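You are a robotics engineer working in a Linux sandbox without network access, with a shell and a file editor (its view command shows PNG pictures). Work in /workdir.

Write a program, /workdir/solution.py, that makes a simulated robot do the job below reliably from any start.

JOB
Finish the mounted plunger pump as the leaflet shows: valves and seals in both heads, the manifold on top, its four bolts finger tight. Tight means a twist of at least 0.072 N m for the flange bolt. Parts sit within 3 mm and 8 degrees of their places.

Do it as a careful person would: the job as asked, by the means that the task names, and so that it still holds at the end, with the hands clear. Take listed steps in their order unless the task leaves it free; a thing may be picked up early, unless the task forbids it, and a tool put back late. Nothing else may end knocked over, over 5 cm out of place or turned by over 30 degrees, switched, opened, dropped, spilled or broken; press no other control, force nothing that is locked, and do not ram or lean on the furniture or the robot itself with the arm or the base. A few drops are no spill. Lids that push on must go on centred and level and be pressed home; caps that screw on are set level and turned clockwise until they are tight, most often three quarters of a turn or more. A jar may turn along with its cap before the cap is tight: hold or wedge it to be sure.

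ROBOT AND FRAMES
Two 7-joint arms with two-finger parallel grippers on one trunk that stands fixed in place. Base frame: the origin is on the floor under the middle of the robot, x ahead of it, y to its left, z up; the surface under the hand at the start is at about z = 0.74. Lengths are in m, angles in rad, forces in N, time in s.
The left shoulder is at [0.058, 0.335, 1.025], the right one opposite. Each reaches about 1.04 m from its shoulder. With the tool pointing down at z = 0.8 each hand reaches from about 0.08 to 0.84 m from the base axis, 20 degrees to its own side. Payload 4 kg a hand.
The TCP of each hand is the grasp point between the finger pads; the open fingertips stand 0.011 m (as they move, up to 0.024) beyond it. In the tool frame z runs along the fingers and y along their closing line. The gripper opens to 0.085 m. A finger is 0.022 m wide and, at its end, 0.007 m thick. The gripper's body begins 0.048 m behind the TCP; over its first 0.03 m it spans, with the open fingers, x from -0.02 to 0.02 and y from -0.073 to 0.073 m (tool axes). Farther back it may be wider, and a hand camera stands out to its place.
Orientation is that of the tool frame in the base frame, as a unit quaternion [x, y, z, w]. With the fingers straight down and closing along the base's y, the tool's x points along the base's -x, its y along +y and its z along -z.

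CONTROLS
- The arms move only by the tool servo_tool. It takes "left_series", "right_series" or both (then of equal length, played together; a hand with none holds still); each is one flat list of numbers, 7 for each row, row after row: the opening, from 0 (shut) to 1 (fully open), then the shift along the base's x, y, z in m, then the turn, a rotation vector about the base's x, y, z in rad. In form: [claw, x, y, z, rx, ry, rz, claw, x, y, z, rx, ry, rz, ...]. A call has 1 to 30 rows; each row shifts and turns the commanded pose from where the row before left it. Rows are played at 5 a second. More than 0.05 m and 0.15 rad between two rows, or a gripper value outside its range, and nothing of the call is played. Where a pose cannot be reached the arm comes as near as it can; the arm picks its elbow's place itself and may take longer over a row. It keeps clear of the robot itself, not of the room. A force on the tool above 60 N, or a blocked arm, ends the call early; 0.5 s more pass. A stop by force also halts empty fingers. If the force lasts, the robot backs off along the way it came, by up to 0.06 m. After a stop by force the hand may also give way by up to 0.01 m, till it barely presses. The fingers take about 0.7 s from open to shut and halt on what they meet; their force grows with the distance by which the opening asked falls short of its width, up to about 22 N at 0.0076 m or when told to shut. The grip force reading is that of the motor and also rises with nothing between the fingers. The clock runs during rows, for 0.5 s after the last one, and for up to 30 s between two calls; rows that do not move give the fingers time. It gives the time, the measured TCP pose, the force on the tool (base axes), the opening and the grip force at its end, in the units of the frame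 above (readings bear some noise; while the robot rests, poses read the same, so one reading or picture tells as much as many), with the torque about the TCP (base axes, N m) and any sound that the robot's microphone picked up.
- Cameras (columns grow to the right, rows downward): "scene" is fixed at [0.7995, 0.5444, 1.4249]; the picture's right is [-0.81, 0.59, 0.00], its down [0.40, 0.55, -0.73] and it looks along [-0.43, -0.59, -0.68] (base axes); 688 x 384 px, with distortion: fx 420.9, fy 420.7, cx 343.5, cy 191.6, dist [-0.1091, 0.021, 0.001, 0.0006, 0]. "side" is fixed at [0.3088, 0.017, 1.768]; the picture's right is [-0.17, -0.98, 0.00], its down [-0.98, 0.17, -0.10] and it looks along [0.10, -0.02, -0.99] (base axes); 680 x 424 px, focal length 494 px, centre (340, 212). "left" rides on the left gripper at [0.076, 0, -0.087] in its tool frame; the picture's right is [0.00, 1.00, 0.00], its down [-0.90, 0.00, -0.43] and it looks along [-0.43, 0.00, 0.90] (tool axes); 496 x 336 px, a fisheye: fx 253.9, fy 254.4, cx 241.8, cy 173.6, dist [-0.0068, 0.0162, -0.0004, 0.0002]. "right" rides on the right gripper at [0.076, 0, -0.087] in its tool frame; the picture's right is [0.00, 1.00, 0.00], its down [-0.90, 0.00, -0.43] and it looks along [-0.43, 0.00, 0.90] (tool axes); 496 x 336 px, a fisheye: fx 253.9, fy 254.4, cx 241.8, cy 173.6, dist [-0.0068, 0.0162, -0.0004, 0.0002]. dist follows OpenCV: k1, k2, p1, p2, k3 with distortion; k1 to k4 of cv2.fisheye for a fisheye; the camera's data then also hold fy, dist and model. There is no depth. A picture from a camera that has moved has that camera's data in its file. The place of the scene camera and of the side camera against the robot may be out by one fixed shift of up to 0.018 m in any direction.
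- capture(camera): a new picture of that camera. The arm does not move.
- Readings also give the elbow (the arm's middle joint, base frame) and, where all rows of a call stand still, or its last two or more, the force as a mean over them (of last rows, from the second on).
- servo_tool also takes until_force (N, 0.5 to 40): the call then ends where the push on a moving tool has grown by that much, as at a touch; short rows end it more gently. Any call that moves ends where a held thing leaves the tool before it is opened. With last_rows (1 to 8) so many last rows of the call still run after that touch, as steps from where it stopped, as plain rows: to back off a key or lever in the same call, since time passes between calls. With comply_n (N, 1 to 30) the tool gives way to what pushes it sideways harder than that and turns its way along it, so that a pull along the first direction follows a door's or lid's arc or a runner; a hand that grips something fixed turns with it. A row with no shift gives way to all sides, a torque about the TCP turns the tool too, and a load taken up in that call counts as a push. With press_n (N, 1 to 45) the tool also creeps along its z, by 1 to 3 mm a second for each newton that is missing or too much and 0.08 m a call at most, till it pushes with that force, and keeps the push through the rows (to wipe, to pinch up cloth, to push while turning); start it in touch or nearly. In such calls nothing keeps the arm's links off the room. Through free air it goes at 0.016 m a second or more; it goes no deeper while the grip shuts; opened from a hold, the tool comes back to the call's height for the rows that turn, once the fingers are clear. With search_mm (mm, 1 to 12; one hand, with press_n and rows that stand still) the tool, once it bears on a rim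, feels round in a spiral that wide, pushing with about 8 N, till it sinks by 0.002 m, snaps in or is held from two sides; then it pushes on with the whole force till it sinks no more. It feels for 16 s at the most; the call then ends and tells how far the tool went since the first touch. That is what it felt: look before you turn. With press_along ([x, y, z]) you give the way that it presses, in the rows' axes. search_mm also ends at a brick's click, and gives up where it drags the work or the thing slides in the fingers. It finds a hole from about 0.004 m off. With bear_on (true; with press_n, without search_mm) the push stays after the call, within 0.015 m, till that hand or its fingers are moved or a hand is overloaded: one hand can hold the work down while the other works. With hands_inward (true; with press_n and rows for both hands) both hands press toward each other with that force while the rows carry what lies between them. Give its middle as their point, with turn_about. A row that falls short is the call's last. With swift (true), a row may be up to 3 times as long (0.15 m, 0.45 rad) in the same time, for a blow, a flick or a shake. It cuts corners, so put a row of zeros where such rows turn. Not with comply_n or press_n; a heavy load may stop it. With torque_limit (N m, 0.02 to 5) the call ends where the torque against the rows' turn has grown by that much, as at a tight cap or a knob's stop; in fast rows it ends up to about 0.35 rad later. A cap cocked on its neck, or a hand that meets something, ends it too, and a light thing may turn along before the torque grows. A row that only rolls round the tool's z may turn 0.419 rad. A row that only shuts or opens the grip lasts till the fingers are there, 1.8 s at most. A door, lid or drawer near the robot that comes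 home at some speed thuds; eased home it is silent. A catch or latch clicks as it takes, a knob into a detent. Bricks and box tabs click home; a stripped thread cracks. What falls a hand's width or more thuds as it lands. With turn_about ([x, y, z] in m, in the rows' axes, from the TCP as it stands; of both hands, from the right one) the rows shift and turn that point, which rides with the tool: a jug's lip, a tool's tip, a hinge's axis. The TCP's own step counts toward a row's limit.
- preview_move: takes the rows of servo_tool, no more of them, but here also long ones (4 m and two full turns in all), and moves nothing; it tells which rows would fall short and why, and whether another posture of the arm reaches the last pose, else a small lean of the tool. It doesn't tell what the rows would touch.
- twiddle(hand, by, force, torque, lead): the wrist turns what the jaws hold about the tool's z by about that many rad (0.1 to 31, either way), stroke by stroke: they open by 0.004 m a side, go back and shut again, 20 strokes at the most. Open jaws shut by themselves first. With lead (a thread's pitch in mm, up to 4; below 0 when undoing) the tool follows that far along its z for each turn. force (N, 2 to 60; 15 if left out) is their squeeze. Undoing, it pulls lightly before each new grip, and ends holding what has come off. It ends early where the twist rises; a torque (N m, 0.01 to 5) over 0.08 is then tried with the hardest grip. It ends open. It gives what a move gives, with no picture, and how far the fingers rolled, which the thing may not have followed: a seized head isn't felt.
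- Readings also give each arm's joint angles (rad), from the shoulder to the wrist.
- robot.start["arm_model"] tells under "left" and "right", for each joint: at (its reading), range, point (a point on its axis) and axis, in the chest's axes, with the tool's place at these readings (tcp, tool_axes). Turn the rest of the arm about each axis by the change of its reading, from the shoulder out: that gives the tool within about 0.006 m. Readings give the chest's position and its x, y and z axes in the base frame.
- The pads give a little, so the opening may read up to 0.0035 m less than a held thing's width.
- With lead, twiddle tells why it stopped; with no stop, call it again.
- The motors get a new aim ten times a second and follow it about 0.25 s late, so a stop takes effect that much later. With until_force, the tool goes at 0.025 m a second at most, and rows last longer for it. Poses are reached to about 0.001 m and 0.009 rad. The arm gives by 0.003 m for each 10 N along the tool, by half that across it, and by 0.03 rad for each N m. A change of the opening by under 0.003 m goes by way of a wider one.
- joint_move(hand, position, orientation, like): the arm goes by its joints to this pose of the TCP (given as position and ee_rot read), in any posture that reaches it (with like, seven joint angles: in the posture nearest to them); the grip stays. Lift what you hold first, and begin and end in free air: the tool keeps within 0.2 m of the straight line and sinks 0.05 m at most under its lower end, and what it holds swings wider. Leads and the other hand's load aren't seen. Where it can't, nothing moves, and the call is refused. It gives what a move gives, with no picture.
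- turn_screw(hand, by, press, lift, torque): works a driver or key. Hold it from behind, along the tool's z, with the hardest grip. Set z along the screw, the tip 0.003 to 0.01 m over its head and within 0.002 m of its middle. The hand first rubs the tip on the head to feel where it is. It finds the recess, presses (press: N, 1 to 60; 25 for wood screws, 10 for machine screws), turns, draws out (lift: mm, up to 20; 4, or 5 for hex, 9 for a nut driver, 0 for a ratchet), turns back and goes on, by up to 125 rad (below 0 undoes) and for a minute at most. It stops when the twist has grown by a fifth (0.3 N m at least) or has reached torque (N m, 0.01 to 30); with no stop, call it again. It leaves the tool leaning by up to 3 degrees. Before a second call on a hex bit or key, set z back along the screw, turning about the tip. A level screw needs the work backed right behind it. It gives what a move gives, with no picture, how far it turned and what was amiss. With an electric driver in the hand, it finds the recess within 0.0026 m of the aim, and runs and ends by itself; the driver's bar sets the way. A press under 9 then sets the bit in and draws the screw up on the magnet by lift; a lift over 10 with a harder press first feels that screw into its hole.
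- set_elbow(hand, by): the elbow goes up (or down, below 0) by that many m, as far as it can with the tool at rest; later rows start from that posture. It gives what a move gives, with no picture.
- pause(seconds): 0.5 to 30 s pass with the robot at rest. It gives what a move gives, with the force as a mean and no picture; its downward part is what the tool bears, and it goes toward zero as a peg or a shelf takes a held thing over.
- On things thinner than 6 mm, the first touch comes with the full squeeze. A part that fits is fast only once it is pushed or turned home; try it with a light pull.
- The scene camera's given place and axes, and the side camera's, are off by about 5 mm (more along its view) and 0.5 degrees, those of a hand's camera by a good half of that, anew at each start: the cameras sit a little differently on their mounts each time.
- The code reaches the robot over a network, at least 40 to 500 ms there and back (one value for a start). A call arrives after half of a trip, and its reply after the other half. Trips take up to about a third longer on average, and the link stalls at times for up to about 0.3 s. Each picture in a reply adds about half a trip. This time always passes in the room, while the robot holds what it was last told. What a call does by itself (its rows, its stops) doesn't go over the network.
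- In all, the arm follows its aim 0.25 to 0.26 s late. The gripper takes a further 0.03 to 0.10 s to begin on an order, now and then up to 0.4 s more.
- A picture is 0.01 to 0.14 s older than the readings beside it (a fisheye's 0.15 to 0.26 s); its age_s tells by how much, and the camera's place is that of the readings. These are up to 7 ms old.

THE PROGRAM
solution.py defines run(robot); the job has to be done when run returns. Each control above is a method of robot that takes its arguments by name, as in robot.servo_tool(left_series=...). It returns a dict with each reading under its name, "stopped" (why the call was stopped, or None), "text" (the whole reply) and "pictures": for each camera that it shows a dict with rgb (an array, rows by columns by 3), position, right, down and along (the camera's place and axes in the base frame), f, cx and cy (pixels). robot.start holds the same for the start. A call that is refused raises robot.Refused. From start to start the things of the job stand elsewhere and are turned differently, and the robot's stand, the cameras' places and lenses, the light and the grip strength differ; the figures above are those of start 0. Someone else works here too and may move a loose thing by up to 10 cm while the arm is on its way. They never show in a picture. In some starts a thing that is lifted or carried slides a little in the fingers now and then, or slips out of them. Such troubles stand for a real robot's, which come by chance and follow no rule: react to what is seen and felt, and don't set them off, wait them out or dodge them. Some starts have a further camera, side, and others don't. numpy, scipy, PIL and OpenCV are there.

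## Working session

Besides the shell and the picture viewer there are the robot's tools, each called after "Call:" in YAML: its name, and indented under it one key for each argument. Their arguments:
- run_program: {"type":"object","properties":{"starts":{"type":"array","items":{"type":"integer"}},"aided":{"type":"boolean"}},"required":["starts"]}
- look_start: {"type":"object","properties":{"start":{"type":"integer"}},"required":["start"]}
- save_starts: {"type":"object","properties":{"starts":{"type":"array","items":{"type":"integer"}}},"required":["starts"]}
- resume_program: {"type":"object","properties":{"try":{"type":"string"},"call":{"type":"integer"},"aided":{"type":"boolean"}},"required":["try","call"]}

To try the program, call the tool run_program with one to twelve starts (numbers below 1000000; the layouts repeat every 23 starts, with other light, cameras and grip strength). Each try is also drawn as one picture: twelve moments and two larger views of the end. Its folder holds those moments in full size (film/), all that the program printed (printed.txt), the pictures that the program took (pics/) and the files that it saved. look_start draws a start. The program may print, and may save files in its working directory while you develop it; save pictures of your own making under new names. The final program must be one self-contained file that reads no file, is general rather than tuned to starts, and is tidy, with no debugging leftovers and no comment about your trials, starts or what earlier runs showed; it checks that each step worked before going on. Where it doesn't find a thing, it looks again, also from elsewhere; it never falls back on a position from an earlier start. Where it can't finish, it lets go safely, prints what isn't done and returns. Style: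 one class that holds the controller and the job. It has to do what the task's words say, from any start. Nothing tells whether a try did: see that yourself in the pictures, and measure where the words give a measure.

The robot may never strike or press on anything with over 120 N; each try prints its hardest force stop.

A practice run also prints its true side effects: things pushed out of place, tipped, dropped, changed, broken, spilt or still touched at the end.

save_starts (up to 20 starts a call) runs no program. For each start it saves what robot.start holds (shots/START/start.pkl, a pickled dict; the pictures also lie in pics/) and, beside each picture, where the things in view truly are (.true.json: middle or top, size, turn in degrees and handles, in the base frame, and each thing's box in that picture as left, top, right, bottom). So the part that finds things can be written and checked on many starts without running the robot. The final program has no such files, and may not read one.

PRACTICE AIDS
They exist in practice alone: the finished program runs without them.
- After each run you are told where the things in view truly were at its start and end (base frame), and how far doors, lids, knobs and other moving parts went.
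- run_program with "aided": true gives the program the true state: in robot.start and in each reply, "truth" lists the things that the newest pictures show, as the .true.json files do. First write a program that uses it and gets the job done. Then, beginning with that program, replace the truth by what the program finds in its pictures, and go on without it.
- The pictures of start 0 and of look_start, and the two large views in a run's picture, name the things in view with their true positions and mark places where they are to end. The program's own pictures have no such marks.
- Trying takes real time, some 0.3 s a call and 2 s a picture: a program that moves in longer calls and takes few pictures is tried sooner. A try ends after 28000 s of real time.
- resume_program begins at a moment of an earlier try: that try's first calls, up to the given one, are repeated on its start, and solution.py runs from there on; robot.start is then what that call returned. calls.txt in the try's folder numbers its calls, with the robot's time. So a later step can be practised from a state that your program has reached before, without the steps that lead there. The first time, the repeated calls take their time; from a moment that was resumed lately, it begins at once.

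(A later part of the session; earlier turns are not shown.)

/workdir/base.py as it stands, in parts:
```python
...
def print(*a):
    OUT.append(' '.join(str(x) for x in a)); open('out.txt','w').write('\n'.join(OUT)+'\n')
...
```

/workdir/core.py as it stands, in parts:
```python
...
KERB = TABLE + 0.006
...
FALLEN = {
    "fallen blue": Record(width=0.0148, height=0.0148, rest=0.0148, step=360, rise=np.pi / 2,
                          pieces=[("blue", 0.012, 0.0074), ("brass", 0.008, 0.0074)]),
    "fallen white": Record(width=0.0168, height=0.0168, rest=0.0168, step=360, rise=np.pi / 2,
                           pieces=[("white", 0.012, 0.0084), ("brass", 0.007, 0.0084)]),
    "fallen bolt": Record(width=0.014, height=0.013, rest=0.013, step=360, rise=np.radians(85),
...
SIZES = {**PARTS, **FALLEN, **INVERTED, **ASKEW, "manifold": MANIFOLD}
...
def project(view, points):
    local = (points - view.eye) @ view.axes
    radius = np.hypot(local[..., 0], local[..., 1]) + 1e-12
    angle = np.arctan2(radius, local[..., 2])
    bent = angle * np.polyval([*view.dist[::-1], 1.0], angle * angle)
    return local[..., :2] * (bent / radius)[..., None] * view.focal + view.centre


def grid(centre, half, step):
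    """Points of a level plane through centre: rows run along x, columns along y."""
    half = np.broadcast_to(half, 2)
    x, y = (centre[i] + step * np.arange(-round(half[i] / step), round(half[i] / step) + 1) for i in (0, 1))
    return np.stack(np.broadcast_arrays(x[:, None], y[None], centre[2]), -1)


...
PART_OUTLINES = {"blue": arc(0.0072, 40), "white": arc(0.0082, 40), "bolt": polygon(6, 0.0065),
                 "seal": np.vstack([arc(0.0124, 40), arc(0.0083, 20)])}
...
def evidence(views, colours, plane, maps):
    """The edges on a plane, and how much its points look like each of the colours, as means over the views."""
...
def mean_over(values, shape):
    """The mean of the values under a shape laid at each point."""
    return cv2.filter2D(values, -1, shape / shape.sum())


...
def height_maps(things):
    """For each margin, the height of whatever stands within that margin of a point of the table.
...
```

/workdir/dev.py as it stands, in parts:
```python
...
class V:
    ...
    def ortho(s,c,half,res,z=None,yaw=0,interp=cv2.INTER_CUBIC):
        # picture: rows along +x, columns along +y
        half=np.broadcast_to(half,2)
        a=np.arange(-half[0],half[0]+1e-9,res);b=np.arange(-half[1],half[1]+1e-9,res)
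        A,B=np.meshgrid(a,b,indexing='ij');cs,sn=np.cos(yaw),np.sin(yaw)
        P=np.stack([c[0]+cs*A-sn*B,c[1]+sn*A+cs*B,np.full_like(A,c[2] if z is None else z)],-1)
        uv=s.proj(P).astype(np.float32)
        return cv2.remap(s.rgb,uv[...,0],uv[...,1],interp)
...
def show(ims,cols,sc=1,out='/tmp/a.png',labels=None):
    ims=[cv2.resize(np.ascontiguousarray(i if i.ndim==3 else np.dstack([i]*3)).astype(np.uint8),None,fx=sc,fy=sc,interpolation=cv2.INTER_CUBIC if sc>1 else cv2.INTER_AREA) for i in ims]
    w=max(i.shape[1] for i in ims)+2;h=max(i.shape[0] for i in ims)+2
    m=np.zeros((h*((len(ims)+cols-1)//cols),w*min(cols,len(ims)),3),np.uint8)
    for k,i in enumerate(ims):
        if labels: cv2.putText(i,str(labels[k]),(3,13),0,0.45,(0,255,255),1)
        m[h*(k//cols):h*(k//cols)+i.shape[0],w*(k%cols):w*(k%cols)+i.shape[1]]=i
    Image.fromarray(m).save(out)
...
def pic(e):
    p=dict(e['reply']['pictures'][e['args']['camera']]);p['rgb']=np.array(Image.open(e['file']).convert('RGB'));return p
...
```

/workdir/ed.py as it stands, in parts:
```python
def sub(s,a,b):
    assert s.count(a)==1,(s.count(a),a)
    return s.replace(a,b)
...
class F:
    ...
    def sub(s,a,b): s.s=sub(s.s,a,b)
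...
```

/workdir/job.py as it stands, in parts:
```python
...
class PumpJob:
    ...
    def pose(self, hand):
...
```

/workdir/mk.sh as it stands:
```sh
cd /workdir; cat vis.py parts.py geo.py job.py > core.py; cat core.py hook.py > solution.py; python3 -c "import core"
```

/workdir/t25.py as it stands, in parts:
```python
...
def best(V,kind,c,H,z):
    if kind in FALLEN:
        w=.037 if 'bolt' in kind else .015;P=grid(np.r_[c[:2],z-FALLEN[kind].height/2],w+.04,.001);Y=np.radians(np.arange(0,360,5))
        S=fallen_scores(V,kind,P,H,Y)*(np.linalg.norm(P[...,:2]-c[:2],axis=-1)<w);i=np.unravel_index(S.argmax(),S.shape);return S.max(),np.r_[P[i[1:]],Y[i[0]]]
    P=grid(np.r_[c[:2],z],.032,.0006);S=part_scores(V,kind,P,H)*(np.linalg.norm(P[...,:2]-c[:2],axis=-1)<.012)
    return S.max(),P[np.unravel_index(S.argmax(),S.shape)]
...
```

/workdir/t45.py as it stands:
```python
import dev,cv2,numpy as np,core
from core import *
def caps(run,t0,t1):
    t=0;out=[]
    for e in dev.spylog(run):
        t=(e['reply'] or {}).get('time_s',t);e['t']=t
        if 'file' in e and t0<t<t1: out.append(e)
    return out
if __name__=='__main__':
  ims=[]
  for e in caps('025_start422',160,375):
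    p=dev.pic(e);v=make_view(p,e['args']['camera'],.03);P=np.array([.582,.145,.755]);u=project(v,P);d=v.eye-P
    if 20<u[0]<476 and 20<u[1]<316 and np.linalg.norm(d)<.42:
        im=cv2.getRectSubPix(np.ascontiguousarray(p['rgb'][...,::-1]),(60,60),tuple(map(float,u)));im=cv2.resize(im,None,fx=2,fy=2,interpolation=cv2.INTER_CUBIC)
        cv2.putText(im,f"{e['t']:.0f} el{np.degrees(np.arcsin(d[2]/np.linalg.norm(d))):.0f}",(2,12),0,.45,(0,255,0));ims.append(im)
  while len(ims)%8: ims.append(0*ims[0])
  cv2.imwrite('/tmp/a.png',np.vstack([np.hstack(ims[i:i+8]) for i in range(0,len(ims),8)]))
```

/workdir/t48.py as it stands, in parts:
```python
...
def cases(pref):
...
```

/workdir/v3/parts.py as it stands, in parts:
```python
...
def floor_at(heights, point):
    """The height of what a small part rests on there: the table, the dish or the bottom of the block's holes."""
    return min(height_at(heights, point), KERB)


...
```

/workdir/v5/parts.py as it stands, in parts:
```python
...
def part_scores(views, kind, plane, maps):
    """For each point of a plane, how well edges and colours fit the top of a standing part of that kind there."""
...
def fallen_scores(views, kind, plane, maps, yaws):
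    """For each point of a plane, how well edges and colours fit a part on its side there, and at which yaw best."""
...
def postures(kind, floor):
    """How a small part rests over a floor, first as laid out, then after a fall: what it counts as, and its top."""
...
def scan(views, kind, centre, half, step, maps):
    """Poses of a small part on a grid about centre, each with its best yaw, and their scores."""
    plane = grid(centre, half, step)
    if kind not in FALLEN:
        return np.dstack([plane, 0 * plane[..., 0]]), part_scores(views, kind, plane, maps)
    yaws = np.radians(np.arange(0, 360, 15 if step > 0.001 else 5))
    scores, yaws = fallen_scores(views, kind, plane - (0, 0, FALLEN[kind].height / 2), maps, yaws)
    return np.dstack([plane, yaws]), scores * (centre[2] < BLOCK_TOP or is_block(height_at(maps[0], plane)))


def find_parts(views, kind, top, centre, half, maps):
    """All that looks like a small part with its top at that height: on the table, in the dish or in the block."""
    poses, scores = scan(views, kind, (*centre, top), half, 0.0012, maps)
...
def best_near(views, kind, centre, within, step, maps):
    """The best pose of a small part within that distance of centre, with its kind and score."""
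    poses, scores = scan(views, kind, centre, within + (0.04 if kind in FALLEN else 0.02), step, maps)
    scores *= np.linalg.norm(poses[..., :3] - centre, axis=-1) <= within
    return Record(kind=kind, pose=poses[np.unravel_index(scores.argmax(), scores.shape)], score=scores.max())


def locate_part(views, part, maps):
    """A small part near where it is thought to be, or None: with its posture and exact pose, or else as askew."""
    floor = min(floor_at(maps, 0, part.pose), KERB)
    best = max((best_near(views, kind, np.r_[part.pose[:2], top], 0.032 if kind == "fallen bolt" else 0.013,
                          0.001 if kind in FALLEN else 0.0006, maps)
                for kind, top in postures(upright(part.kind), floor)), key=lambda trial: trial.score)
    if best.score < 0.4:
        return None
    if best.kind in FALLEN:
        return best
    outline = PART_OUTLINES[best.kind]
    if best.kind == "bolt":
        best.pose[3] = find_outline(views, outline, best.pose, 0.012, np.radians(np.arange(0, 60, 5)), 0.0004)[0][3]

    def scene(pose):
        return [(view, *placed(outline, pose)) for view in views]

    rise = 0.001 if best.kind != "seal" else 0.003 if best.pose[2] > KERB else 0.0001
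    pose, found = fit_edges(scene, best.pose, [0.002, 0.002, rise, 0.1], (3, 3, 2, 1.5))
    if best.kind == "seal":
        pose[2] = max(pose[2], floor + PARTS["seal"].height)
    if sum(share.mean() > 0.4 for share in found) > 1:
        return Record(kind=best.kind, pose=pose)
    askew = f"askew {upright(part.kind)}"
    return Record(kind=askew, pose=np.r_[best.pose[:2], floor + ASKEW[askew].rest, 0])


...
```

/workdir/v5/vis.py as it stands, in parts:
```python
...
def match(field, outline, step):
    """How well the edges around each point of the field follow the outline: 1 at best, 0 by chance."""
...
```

View /tmp/a.png

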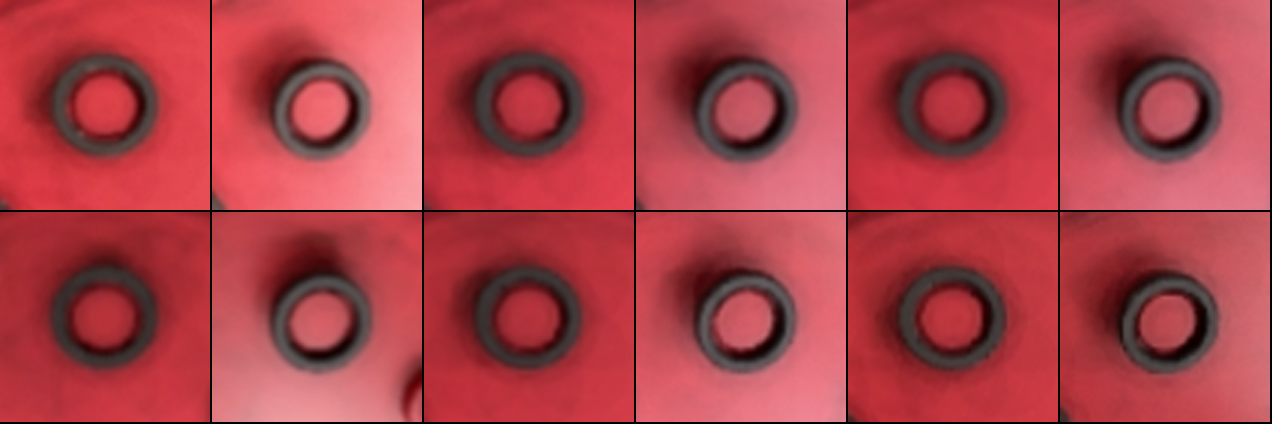

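```bash
cd /workdir && python3 - <<'E'
from ed import F
with F('parts.py') as f:
    f.sub('''    """Poses of a small part on a grid about centre, each with its best yaw, and their scores."""
    plane = grid(centre, half, step)
    if kind not in FALLEN:
        return np.dstack([plane, 0 * plane[..., 0]]), part_scores(views, kind, plane, maps)
    yaws = np.radians(np.arange(0, 360, 15 if step > 0.001 else 5))
    scores, yaws = fallen_scores(views, kind, plane - (0, 0, FALLEN[kind].height / 2), maps, yaws)
''','''    """Poses of a small part on a grid about centre, each with its best yaw, and their scores.

    A seal and a part on its side show their outline at half their height, the others at their top.
    """
    plane = grid(centre, half, step)
    shown = plane - (0, 0, SIZES[kind].height / 2 * (kind == "seal" or kind in FALLEN))
    if kind not in FALLEN:
        return np.dstack([plane, 0 * plane[..., 0]]), part_scores(views, kind, shown, maps)
    yaws = np.radians(np.arange(0, 360, 15 if step > 0.001 else 5))
    scores, yaws = fallen_scores(views, kind, shown, maps, yaws)
''')
E
sh mk.sh; cat > t49.py <<'E'
from t48 import *
for pref in sys.argv[1:]:
  for run,t,p,g,dish,vs,es in cases(pref):
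    maps=height_maps([Record(kind='dish',pose=dish)])
    fl=min(floor_at(maps,0,g),KERB)
    sc=[best_near(vs,'seal',np.r_[g[:2],z],0.013,0.0006,maps).score for _,z in postures('seal',fl)]
    r=locate_part(vs,Record(kind='seal',pose=g),maps)
    print(run[4:],t,p[2],np.round(sc,2),r and (r.kind,((r.pose-p)[:2]*1000).round(1).tolist(),round(r.pose[2],4)))
E
python3 t49.py 030 029 026
```

```text
start506 229.4 0.7505 [0.86 0.81] ('seal', [-0.1, 0.2], np.float64(0.7565))
start506 264.9 0.7555 [0.9  0.81] ('seal', [0.0, -0.0], np.float64(0.7556))
start507 509.4 0.7511 [0.86 0.77] ('seal', [-0.4, -0.0], np.float64(0.7569))
start507 574.3 0.7557 [0.89 0.79] ('seal', [-0.0, 0.0], np.float64(0.7557))
start507 635.2 0.7504 [0.86 0.8 ] ('seal', [-0.4, 0.1], np.float64(0.756))
start508 258.6 0.7558 [0.87 0.77] ('seal', [-0.0, 0.0], np.float64(0.7558))
start508 315.9 0.7555 [0.88 0.8 ] ('seal', [-0.2, -0.1], np.float64(0.7559))
start509 248.8 0.7565 [0.87 0.78] ('seal', [-0.0, -0.1], np.float64(0.7565))
start509 293.4 0.7502 [0.86 0.81] ('seal', [-0.1, -0.1], np.float64(0.7565))
start510 280.9 0.7561 [0.88 0.8 ] ('seal', [-0.1, -0.1], np.float64(0.7561))
start510 346.6 0.7551 [0.9  0.83] ('seal', [0.1, 0.0], np.float64(0.7551))
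start517 333.2 0.755 [0.89 0.82] ('seal', [-0.0, 0.0], np.float64(0.755))
start517 377.5 0.7556 [0.9  0.81] ('seal', [0.0, -0.0], np.float64(0.7555))
start520 341.2 0.7557 [0.9  0.78] ('seal', [0.0, 0.0], np.float64(0.7557))
start520 398.8 0.757 [0.89 0.79] ('seal', [-0.0, 0.0], np.float64(0.757))
start523 314.1 0.7555 [0.9  0.81] ('seal', [0.0, 0.2], np.float64(0.7553))
start523 349.1 0.7505 [0.85 0.8 ] ('seal', [-0.4, 0.3], np.float64(0.7562))
start524 342.6 0.7501 [0.88 0.84] ('seal', [-0.1, 0.3], np.float64(0.7561))
start524 389.1 0.7505 [0.89 0.85] ('seal', [-0.1, 0.1], np.float64(0.7563))
start525 270.3 0.7572 [0.89 0.81] ('seal', [-0.0, 0.0], np.float64(0.7572))
start525 323.8 0.7567 [0.89 0.83] ('seal', [-0.1, 0.1], np.float64(0.7566))
start483 224.9 0.755 [0.89 0.81] ('seal', [0.1, 0.0], np.float64(0.7549))
start483 278.4 0.7553 [0.9  0.78] ('seal', [-0.0, -0.0], np.float64(0.7553))
start483 347.8 0.745 [0.67] ('seal', [-0.1, 0.1], np.float64(0.745))
start487 232.3 0.7568 [0.88 0.78] ('seal', [0.1, 0.1], np.float64(0.7568))
start487 272.3 0.753 [0.9  0.84] ('seal', [-0.1, 0.1], np.float64(0.7538))
start487 342.7 0.745 [0.72] ('seal', [2.9, 0.7], np.float64(0.745))
start488 248.4 0.7559 [0.89 0.79] ('seal', [-0.0, -0.0], np.float64(0.756))
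start488 284.4 0.7557 [0.9 0.8] ('seal', [0.1, -0.1], np.float64(0.7555))
start488 357.4 0.756 [0.79] ('askew seal', [0.0, 0.0], np.float64(0.756))
start488 360.3 0.745 [0.78] ('seal', [0.7, -1.2], np.float64(0.745))
start492 262.7 0.7567 [0.88 0.81] ('seal', [0.2, 0.3], np.float64(0.7572))
start492 298.4 0.7511 [0.87 0.8 ] ('seal', [0.1, 0.3], np.float64(0.7558))
start492 373.7 0.745 [0.7] ('seal', [0.1, 0.0], np.float64(0.745))
start493 244.7 0.7547 [0.9 0.8] ('seal', [0.0, 0.0], np.float64(0.7545))
start493 290.6 0.7546 [0.9 0.8] ('seal', [0.0, 0.0], np.float64(0.7545))
start493 368.6 0.749 [0.63 0.83] ('seal', [-0.0, -0.1], np.float64(0.749))
start496 252.4 0.7554 [0.9  0.84] ('seal', [0.1, -0.1], np.float64(0.7552))
start496 308.3 0.7495 [0.86 0.83] ('seal', [0.0, 0.2], np.float64(0.756))
start496 382.3 0.755 [0.82 0.76] ('seal', [-0.0, 0.0], np.float64(0.7549))
start496 502.7 0.7559 [0.8  0.75] ('seal', [0.0, -0.1], np.float64(0.7559))
start499 241.5 0.7552 [0.9  0.83] ('seal', [0.0, 0.0], np.float64(0.7552))
start499 274.8 0.7495 [0.87 0.83] ('seal', [0.1, 0.0], np.float64(0.7556))
start499 340.7 0.7555 [0.88 0.76] ('seal', [0.0, 0.0], np.float64(0.7558))
start502 237.5 0.7492 [0.88 0.83] ('seal', [0.1, -0.1], np.float64(0.7558))
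start502 280.1 0.7505 [0.86 0.81] ('seal', [-0.0, -0.2], np.float64(0.7563))
start502 351.9 0.745 [0.7] ('askew seal', [2.7, 1.4], np.float64(0.756))
start502 419.6 0.745 [0.7] ('seal', [0.1, 0.0], np.float64(0.745))
start437 222.3 0.75 [0.89 0.86] ('seal', [-0.4, -0.2], np.float64(0.7554))
start437 257.9 0.7552 [0.9  0.85] ('seal', [0.0, -0.1], np.float64(0.7552))
start438 363.6 0.755 [0.9  0.83] ('seal', [-0.1, -0.0], np.float64(0.7552))
start438 410.4 0.7505 [0.87 0.82] ('seal', [-0.3, -0.3], np.float64(0.7561))
start439 303.6 0.7555 [0.9  0.84] ('seal', [-0.0, -0.0], np.float64(0.7555))
start439 357.5 0.7509 [0.87 0.8 ] ('seal', [-0.1, -0.0], np.float64(0.757))
start440 253.6 0.7497 [0.84 0.78] ('seal', [-0.2, -0.1], np.float64(0.7561))
start440 295.5 0.75 [0.88 0.83] ('seal', [-0.2, -0.3], np.float64(0.7557))
start441 248.0 0.7561 [0.87 0.8 ] ('seal', [-0.0, 0.0], np.float64(0.7561))
start441 297.2 0.7547 [0.89 0.8 ] ('seal', [0.0, 0.0], np.float64(0.7547))
start442 267.6 0.7541 [0.89 0.82] ('seal', [-0.0, 0.0], np.float64(0.7541))
start442 309.0 0.7547 [0.9  0.83] ('seal', [-0.0, 0.0], np.float64(0.7546))
start443 251.9 0.7509 [0.87 0.81] ('seal', [-0.2, 0.1], np.float64(0.7571))
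start443 298.3 0.7564 [0.89 0.84] ('seal', [-0.0, -0.1], np.float64(0.7563))
start448 265.8 0.7555 [0.89 0.82] ('seal', [0.0, 0.1], np.float64(0.7556))
start448 316.3 0.7555 [0.9  0.82] ('seal', [0.1, -0.1], np.float64(0.7553))
start451 279.9 0.7561 [0.9  0.83] ('seal', [-0.0, 0.0], np.float64(0.7562))
start451 334.2 0.7499 [0.87 0.84] ('seal', [0.1, 0.2], np.float64(0.7563))
start454 269.6 0.7551 [0.88 0.77] ('seal', [0.2, -0.0], np.float64(0.7549))
start454 315.4 0.7534 [0.85 0.78] ('seal', [-0.2, -0.1], np.float64(0.7554))
```

```bash
cd /workdir; grep -n "shown" parts.py; awk '{t=$0; sub(/^\[ */,"",t); t=t+0; if(t>290 && t<440) print}' runs/029_start502/out.txt | cut -c1-200; cat > t50.py <<'E'
from t48 import *
ims=[]
for run,t,p,g,dish,vs,es in cases('029'):
    if (run[-3:],round(t)) in (('502',352),('502',420),('487',343),('488',357)):
        for e,v in zip(es,vs):
            u=project(v,p[:3]);im=cv2.getRectSubPix(np.ascontiguousarray(dev.pic(e)['rgb']),(80,80),tuple(map(float,u)));ims.append(im)
dev.show(ims,4,3)
E
python3 t50.py
```

```text
101:    shown = plane - (0, 0, SIZES[kind].height / 2 * (kind == "seal" or kind in FALLEN))
103:        return np.dstack([plane, 0 * plane[..., 0]]), part_scores(views, kind, shown, maps)
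105:    scores, yaws = fallen_scores(views, kind, shown, maps, yaws)
[  294.2] #drop seal 9 14 [0.    0.121 0.102 3.666 0.004]
[  294.2] Trouble: injected drop.
[  323.8] # block [ 0.5036 -0.3008  0.768   0.    ] 0.82
[  323.8] # dish [0.4706 0.2602 0.753  0.    ] 0.74
[  323.8] #manifold [ 0.4016 -0.2273  0.764   0.0175] 0.6
[  323.8] #parts bolt [ 0.532 -0.428] 0.77 bolt [ 0.624 -0.156] 0.70 bolt [ 0.63  -0.212] 0.68 bolt [ 0.577 -0.172] 0.65
[  323.8] #parts seal [0.547 0.196] 0.59 bolt [ 0.532 -0.428] 0.77 bolt [ 0.624 -0.156] 0.70 bolt [ 0.63  -0.212] 0.68 bolt [ 0.577 -0.172] 0.65
[  351.9] #located seal (array([5.464e-01, 1.976e-01, 7.450e-01, 1.000e-04]), array([-0.9,  1.6, -1. ]), 'seal')
[  351.9] #plan seal 2.85 [0.55  0.194 0.741 2.444 0.   ] left t0.000 t1.571 o-0.005 d0.004 w0.025 s0.000 o0.039 c1.450
[  361.1] #at pick [ 0.   0.5  3.7  4.6 -0.5] 0.0
[  362.8] Trouble: the port seal is not between the fingers.
[  392.7] # block [ 0.5051 -0.3008  0.768   0.    ] 0.83
[  392.7] # dish [0.4706 0.2602 0.753  0.    ] 0.74
[  392.7] #manifold [ 0.4016 -0.2273  0.764   0.0175] 0.59
[  392.7] #parts bolt [ 0.533 -0.428] 0.76 bolt [ 0.624 -0.156] 0.68 bolt [ 0.63  -0.212] 0.66 bolt [ 0.577 -0.172] 0.65
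[  392.7] #parts seal [0.553 0.203] 0.57 bolt [ 0.533 -0.428] 0.76 bolt [ 0.624 -0.156] 0.68 bolt [ 0.63  -0.212] 0.66 bolt [ 0.577 -0.172] 0.65
[  419.6] #located seal (array([0.5534, 0.2039, 0.745 , 0.    ]), array([ 0. ,  0.7, -1. ]), 'seal')
[  419.6] #room 8.5 8.5 [] False
[  419.6] #plan seal 8.46 [0.553 0.204 0.741 2.531 0.   ] left t0.000 t1.571 o0.000 d0.004 w0.025 s0.000 o0.039 c0.450
[  431.1] #at pick [-0.5  0.1 -0.6  3.4 -5. ] 0.0248
[  436.1] #insert [ 0.2  0.4  5.2 -3.   0.5]
```

View /tmp/a.png

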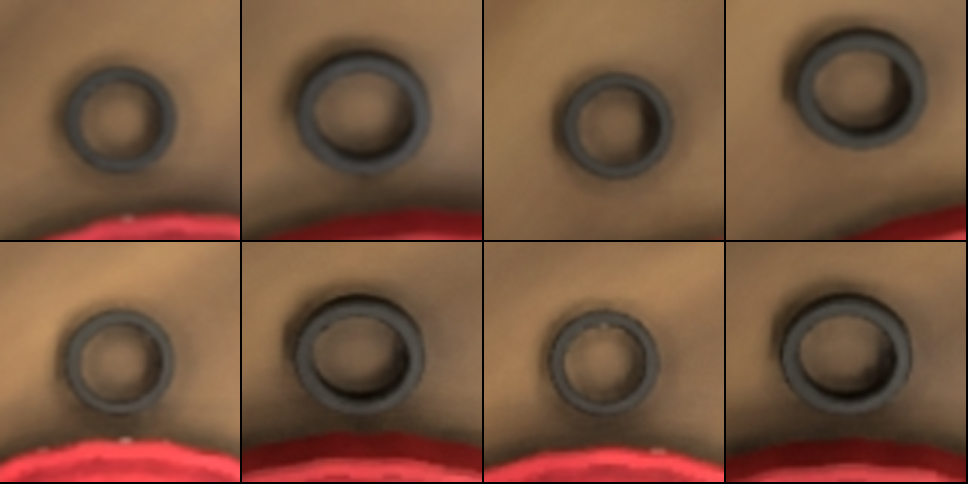

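```bash
cd /workdir && cat > t51.py <<'E'
from t48 import *
for run,t,p,g,dish,vs,es in cases('029'):
    if p[2]<.7455 or run.endswith('488') and t>350:
        maps=height_maps([Record(kind='dish',pose=dish)])
        print(run,t,p[:2],[round(e['t'],1) for e in es])
        for z in (.741,.745,.749,.753):
            R=[best_near([v],'seal',np.r_[g[:2],z],0.013,0.0003,maps) for v in vs]+[best_near(vs,'seal',np.r_[g[:2],z],0.013,0.0003,maps)]
            print('   ',z,[(((r.pose-p)[:2]*1000).round(1).tolist(),round(float(r.score),2)) for r in R])
E
python3 t51.py; grep -n "def fit_edges" -B32 -A32 vis.py
```

```text
029_start483 347.8 [0.504  0.2496] [345.7, 347.8]
    0.741 [([-0.2, -0.6], 0.64), ([-1.1, 1.2], 0.64), ([-0.5, -0.3], 0.67)]
    0.745 [([-0.5, -0.3], 0.63), ([-0.5, 0.3], 0.67), ([-0.5, 0.0], 0.68)]
    0.749 [([-0.5, 0.0], 0.62), ([-2.0, -2.1], 0.67), ([-0.5, 0.0], 0.66)]
    0.753 [([-3.5, 0.3], 0.68), ([-0.2, -3.3], 0.64), ([-0.5, -1.2], 0.6)]
029_start487 342.7 [0.5136 0.1453] [340.6, 342.7]
    0.741 [([1.7, 0.5], 0.71), ([1.4, 1.1], 0.71), ([1.7, 0.5], 0.73)]
    0.745 [([0.5, 0.2], 0.74), ([2.9, -0.7], 0.72), ([2.6, 0.5], 0.73)]
    0.749 [([-0.1, 0.2], 0.75), ([4.1, -1.6], 0.73), ([0.5, -0.1], 0.7)]
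    0.753 [([-0.1, 0.5], 0.75), ([5.0, -2.8], 0.73), ([2.0, -2.2], 0.63)]
029_start488 357.4 [0.5463 0.2314] [354.9, 357.4]
    0.741 [([-0.6, 0.0], 0.78), ([-0.6, 0.6], 0.76), ([-0.6, 0.0], 0.79)]
    0.745 [([0.3, 0.0], 0.78), ([0.3, -0.9], 0.78), ([0.3, 0.0], 0.79)]
    0.749 [([-3.0, -1.2], 0.78), ([1.5, -2.1], 0.79), ([-2.1, -2.1], 0.77)]
    0.753 [([-3.0, -0.9], 0.81), ([-0.3, -3.9], 0.81), ([0.3, -0.9], 0.67)]
029_start488 360.3 [0.5469 0.2311] [357.4, 360.3]
    0.741 [([-1.1, 0.7], 0.76), ([-2.3, -0.8], 0.72), ([-3.5, -0.5], 0.75)]
    0.745 [([0.1, -0.8], 0.78), ([-0.2, 0.1], 0.74), ([-0.2, -0.2], 0.79)]
    0.749 [([1.3, -2.3], 0.79), ([1.6, 1.3], 0.74), ([1.0, -1.4], 0.75)]
    0.753 [([-0.8, -3.5], 0.81), ([3.4, 1.6], 0.73), ([2.2, -2.9], 0.64)]
029_start492 373.7 [0.5537 0.2996] [371.3, 373.7]
    0.741 [([-0.5, 0.7], 0.67), ([-1.4, 0.4], 0.67), ([-1.4, 0.4], 0.68)]
    0.745 [([-0.5, 0.7], 0.68), ([0.1, -1.1], 0.69), ([-0.2, 0.1], 0.7)]
    0.749 [([-2.9, -0.8], 0.71), ([-2.0, -1.4], 0.71), ([-2.6, -2.0], 0.69)]
    0.753 [([-2.9, -0.8], 0.73), ([-0.2, -3.5], 0.72), ([-0.8, -2.9], 0.65)]
029_start502 351.9 [0.5464 0.1976] [349.8, 351.9]
    0.741 [([2.1, 0.8], 0.72), ([1.8, 2.0], 0.69), ([1.8, 1.4], 0.71)]
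    0.745 [([0.6, 0.2], 0.74), ([-0.6, 0.5], 0.69), ([3.0, 0.8], 0.71)]
    0.749 [([0.3, 0.2], 0.74), ([1.8, -1.3], 0.69), ([0.3, 0.2], 0.68)]
    0.753 [([-0.9, 0.5], 0.69), ([3.3, -2.5], 0.69), ([2.4, -1.3], 0.59)]
029_start502 419.6 [0.5534 0.2039] [417.6, 419.6]
    0.741 [([0.0, -0.4], 0.7), ([0.0, 1.1], 0.7), ([2.4, 0.8], 0.7)]
    0.745 [([0.3, 0.2], 0.73), ([3.3, -0.1], 0.7), ([2.7, 0.5], 0.71)]
    0.749 [([0.0, 0.2], 0.75), ([4.5, -1.3], 0.71), ([0.3, -0.1], 0.67)]
    0.753 [([-0.3, 0.2], 0.7), ([3.3, -2.8], 0.71), ([2.7, -0.4], 0.6)]
243-    for coarse in np.radians(np.arange(-90, 90, 5)):
244-        single = match(field, spun(outline, coarse), step)
245-        single = np.pad(cv2.dilate(single, np.ones((3, 3))), rim)
246-        for yaw in coarse + np.radians(np.arange(-3, 3.1, 1)):
247-            shift = np.rint(turned([0, HEAD_OFFSET / step], yaw)).astype(int)
248-            a, b = (single[i:i + rows, j:j + cols] for i, j in (rim + shift, rim - shift))
249-            _, score, _, (col, row) = cv2.minMaxLoc(a + b + np.minimum(a, b))
250-            if score / 3 > best[1]:
251-                best = (np.r_[plane[row, col], yaw], score / 3)
252-    return best
253-
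254-
255-def find_edges(view, points, normals, reach):
256-    """The colour edge nearest to each point along its normal: its pixel, the normal in the picture, its weight."""
257-    pixels = project(view, points)
258-    tangent = project(view, points + 1e-4 * turned(normals, np.pi / 2)) - pixels
259-    across = np.c_[tangent[:, 1], -tangent[:, 0]] / np.linalg.norm(tangent, axis=1)[:, None]
260-    steps = np.arange(-reach - 1, reach + 1.01, 0.25)
261-    lines = pixels[:, None] + steps[:, None] * across[:, None]
262-    colours = np.stack([map_coordinates(channel, [lines[..., 1], lines[..., 0]], order=1)
263-                        for channel in cv2.split(softened(view))], -1)
264-    slope = np.linalg.norm(colours[:, 4:] - colours[:, :-4], axis=-1)
265-    before, here, after = slope[:, :-2], slope[:, 1:-1], slope[:, 2:]
266-    steps = steps[3:-3]
267-    merit = ((here >= after) & (here > before)) * np.sqrt(here) * np.exp(-0.5 * (steps / reach) ** 2)
268-    pick = np.arange(len(points)), merit.argmax(1)
269-    a, b, c = before[pick], here[pick], after[pick]
270-    offset = steps[pick[1]] + 0.25 * np.clip(0.5 * (a - c) / (a - 2 * b + c - 1e-9), -1, 1)
271-    visible = is_clear(view, pixels[None])[0]
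272-    return pixels + offset[:, None] * across, across, visible * (merit.max(1) > 0) * b / (b + 8)
273-
274-
275:def fit_edges(scene, guess, spread, reaches):
276-    """Adjust the numbers of guess till the outlines follow the edges in the pictures.
277-
278-    scene(numbers) gives (view, points, normals) for each picture; spread tells how far each number may be off.
279-    Returns the numbers and, for each picture, which outline points have found their edge.
280-    """
281-    guess, spread = np.array(guess, float), np.array(spread, float)
282-    change = np.zeros(len(guess))
283-
284-    def misses(trial, edges):
285-        return [((project(view, points) - pixels) * across).sum(1)
286-                for (view, points, _), (pixels, across, _) in zip(scene(guess + trial * spread), edges)]
287-
288-    def residuals(trial, edges):
289-        return np.concatenate([miss * edge[2] for miss, edge in zip(misses(trial, edges), edges)])
290-
291-    for reach in reaches:
292-        edges = [find_edges(*item, reach) for item in scene(guess + change * spread)]
293-        for _ in range(3):
294-            miss = residuals(change, edges)
295-            jacobian = np.stack([(residuals(change + 1e-3 * unit, edges) - miss) / 1e-3
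296-                                 for unit in np.eye(len(guess))], 1)
297-            weighted = jacobian.T / (1 + (5 * miss / reach) ** 2)
298-            change -= np.linalg.solve(weighted @ jacobian + np.eye(len(guess)), weighted @ miss + change)
299-    found = [(np.abs(miss) < 0.8) & (edge[2] > 0.25) for miss, edge in zip(misses(change, edges), edges)]
300-    return guess + change * spread, found
301-
302-
303-def calibrate(views, pump):
304-    """Fit the pump's pose and both cameras' mounts: first to the middles of the two heads, then to their edges.
305-
306-    Returns the pose, the mounts, and for each view the share of the better seen head's edges that fit.
307-    """
```

```bash
cd /workdir && cat > t52.py <<'E'
from t48 import *
def ps(views, kind, plane, maps):
    step = plane[1, 0, 0] - plane[0, 0, 0]
    edges, (like,) = evidence(views, [kind], plane, maps)
    d = np.linalg.norm(grid((0, 0, 0), 0.02, step), axis=-1)
    inside=(d>.0083)&(d<.0124);around=((d>.0124)&(d<.0165))|((d<.0083)&(d>.004))
    c=mean_over(like,inside)-.7*mean_over(like,around)
    return match(edges,PART_OUTLINES[kind],step),c,like
ims=[]
for run,t,p,g,dish,vs,es in cases('029'):
    if p[2]<.7455:
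        maps=height_maps([Record(kind='dish',pose=dish)])
        pl=grid(np.r_[p[:2],.7425],.03,.0005);e,c,like=ps(vs,'seal',pl,maps)
        am=lambda s:(((pl[np.unravel_index(s.argmax(),s.shape)]-p[:3])[:2]*1000).round(1).tolist(),round(float(s.max()),2))
        print(run,t,am(e),am(c),am(np.sqrt(np.maximum(e,0)*np.maximum(c,0))))
        ims+=[like*255,np.clip(e,0,1)*255]+[dev.V(dev.pic(x)).ortho(np.r_[p[:2],.7425],.03,.0005) for x in es]
dev.show(ims,8,1.3)
E
python3 t52.py; grep -n "def edge_field" -A24 vis.py
```

```text
029_start483 347.8 ([-0.5, 1.0], 0.58) ([-1.0, 0.5], 0.55) ([-0.5, 1.0], 0.56)
029_start487 342.7 ([3.0, 0.5], 0.63) ([2.0, 0.0], 0.6) ([2.5, 0.0], 0.61)
029_start488 360.3 ([0.0, -0.5], 0.67) ([-0.5, 0.0], 0.65) ([0.0, -0.5], 0.66)
029_start492 373.7 ([0.0, 0.0], 0.61) ([-0.5, -0.5], 0.52) ([0.0, -0.5], 0.56)
029_start502 351.9 ([3.0, 0.5], 0.67) ([2.0, 0.5], 0.51) ([3.0, 0.5], 0.58)
029_start502 419.6 ([3.0, 0.5], 0.68) ([2.0, 0.5], 0.56) ([3.0, 0.5], 0.61)
161:def edge_field(view, plane):
162-    """Edge directions on a plane as complex numbers of doubled angle, and how well the view shows each point."""
163-    pixels = plane_pixels(view, plane)
164-    image = sample(softened(view), pixels)
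165-    scale = view.focal[0] * (plane[1, 0, 0] - plane[0, 0, 0]) / (view.eye[2] - plane[0, 0, 2])
166-    dx = cv2.Sobel(image, cv2.CV_32F, 0, 1, scale=1 / 8)
167-    dy = cv2.Sobel(image, cv2.CV_32F, 1, 0, scale=1 / 8)
168-    xx, yy, xy = (cv2.transform(a * b, np.ones((1, 3))) for a, b in ((dx, dx), (dy, dy), (dx, dy)))
169-    return (xx - yy + 2j * xy) / (xx + yy + float(6 * scale) ** 2), sight(view, plane, pixels)
170-
171-
172-def match(field, outline, step):
173-    """How well the edges around each point of the field follow the outline: 1 at best, 0 by chance."""
174-    reach = int(np.abs(outline[:, :2]).max() / step) + 2
175-    kernel = np.zeros((2 * reach + 1, 2 * reach + 1), np.complex64)
176-    index = np.rint(outline[:, :2] / step).astype(int) + reach
177-    np.add.at(kernel, (index[:, 0], index[:, 1]), (outline[:, 2] + 1j * outline[:, 3]) ** 2 / len(outline))
178-    return sum(cv2.filter2D(np.ascontiguousarray(part(field)), -1, np.ascontiguousarray(part(kernel)),
179-                            borderType=cv2.BORDER_CONSTANT) for part in (np.real, np.imag))
180-
181-
182-def arc(radius, count, centre=(0, 0), start=0.0, end=2 * np.pi):
183-    """Outline of an arc. An outline has a row x, y, normal x, normal y for each point."""
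184-    angle = start + (np.arange(count) + 0.5) / count * (end - start)
185-    normal = np.c_[np.cos(angle), np.sin(angle)]
```

View /tmp/a.png

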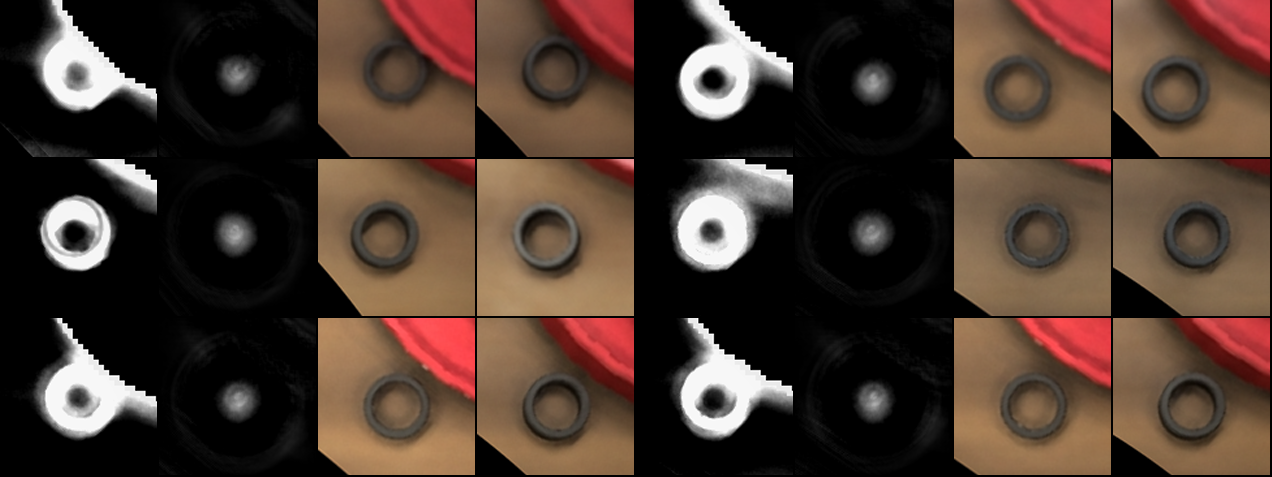

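```bash
cd /workdir && cat > t53.py <<'E'
from t48 import *
orig=core.fit_edges;S=[]
def fe(*a):
    r=orig(*a);S.append([round(float(x.mean()),2) for x in r[1]]);return r
core.fit_edges=fe
lo=[]
for pref in ('029','030'):
  for run,t,p,g,dish,vs,es in cases(pref):
    maps=height_maps([Record(kind='dish',pose=dish)])
    r=core.locate_part(vs,Record(kind='seal',pose=g),maps)
    if min(S[-1])<.55: print(run,t,p[2],r.kind,S[-1])
E
python3 t53.py
```

```text
029_start483 347.8 0.745 seal [0.45, 0.52]
029_start487 342.7 0.745 seal [0.63, 0.53]
029_start488 357.4 0.756 askew seal [0.63, 0.37]
029_start488 360.3 0.745 seal [0.5, 0.55]
029_start492 298.4 0.7511 seal [0.78, 0.5]
029_start492 373.7 0.745 seal [0.58, 0.43]
029_start496 502.7 0.7559 seal [0.53, 0.62]
029_start502 351.9 0.745 askew seal [0.58, 0.33]
```

```bash
cd /workdir && python3 - <<'E'
from ed import F
with F('parts.py') as f:
    f.sub('''    if sum(share.mean() > 0.4 for share in found) > 1:
''','''    if sum(share.mean() > (0.3 if best.kind == "seal" else 0.4) for share in found) > 1:
''')
E
sh mk.sh; python3 t53.py; mkdir -p v6; cp vis.py parts.py geo.py job.py v6/; df -h /workdir | tail -1
```

```text
029_start483 347.8 0.745 seal [0.45, 0.52]
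029_start487 342.7 0.745 seal [0.63, 0.53]
029_start488 357.4 0.756 seal [0.63, 0.37]
029_start488 360.3 0.745 seal [0.5, 0.55]
029_start492 298.4 0.7511 seal [0.78, 0.5]
029_start492 373.7 0.745 seal [0.58, 0.43]
029_start496 502.7 0.7559 seal [0.53, 0.62]
029_start502 351.9 0.745 seal [0.58, 0.33]
/dev/vda        252G  5.7G   76G   7% /
```

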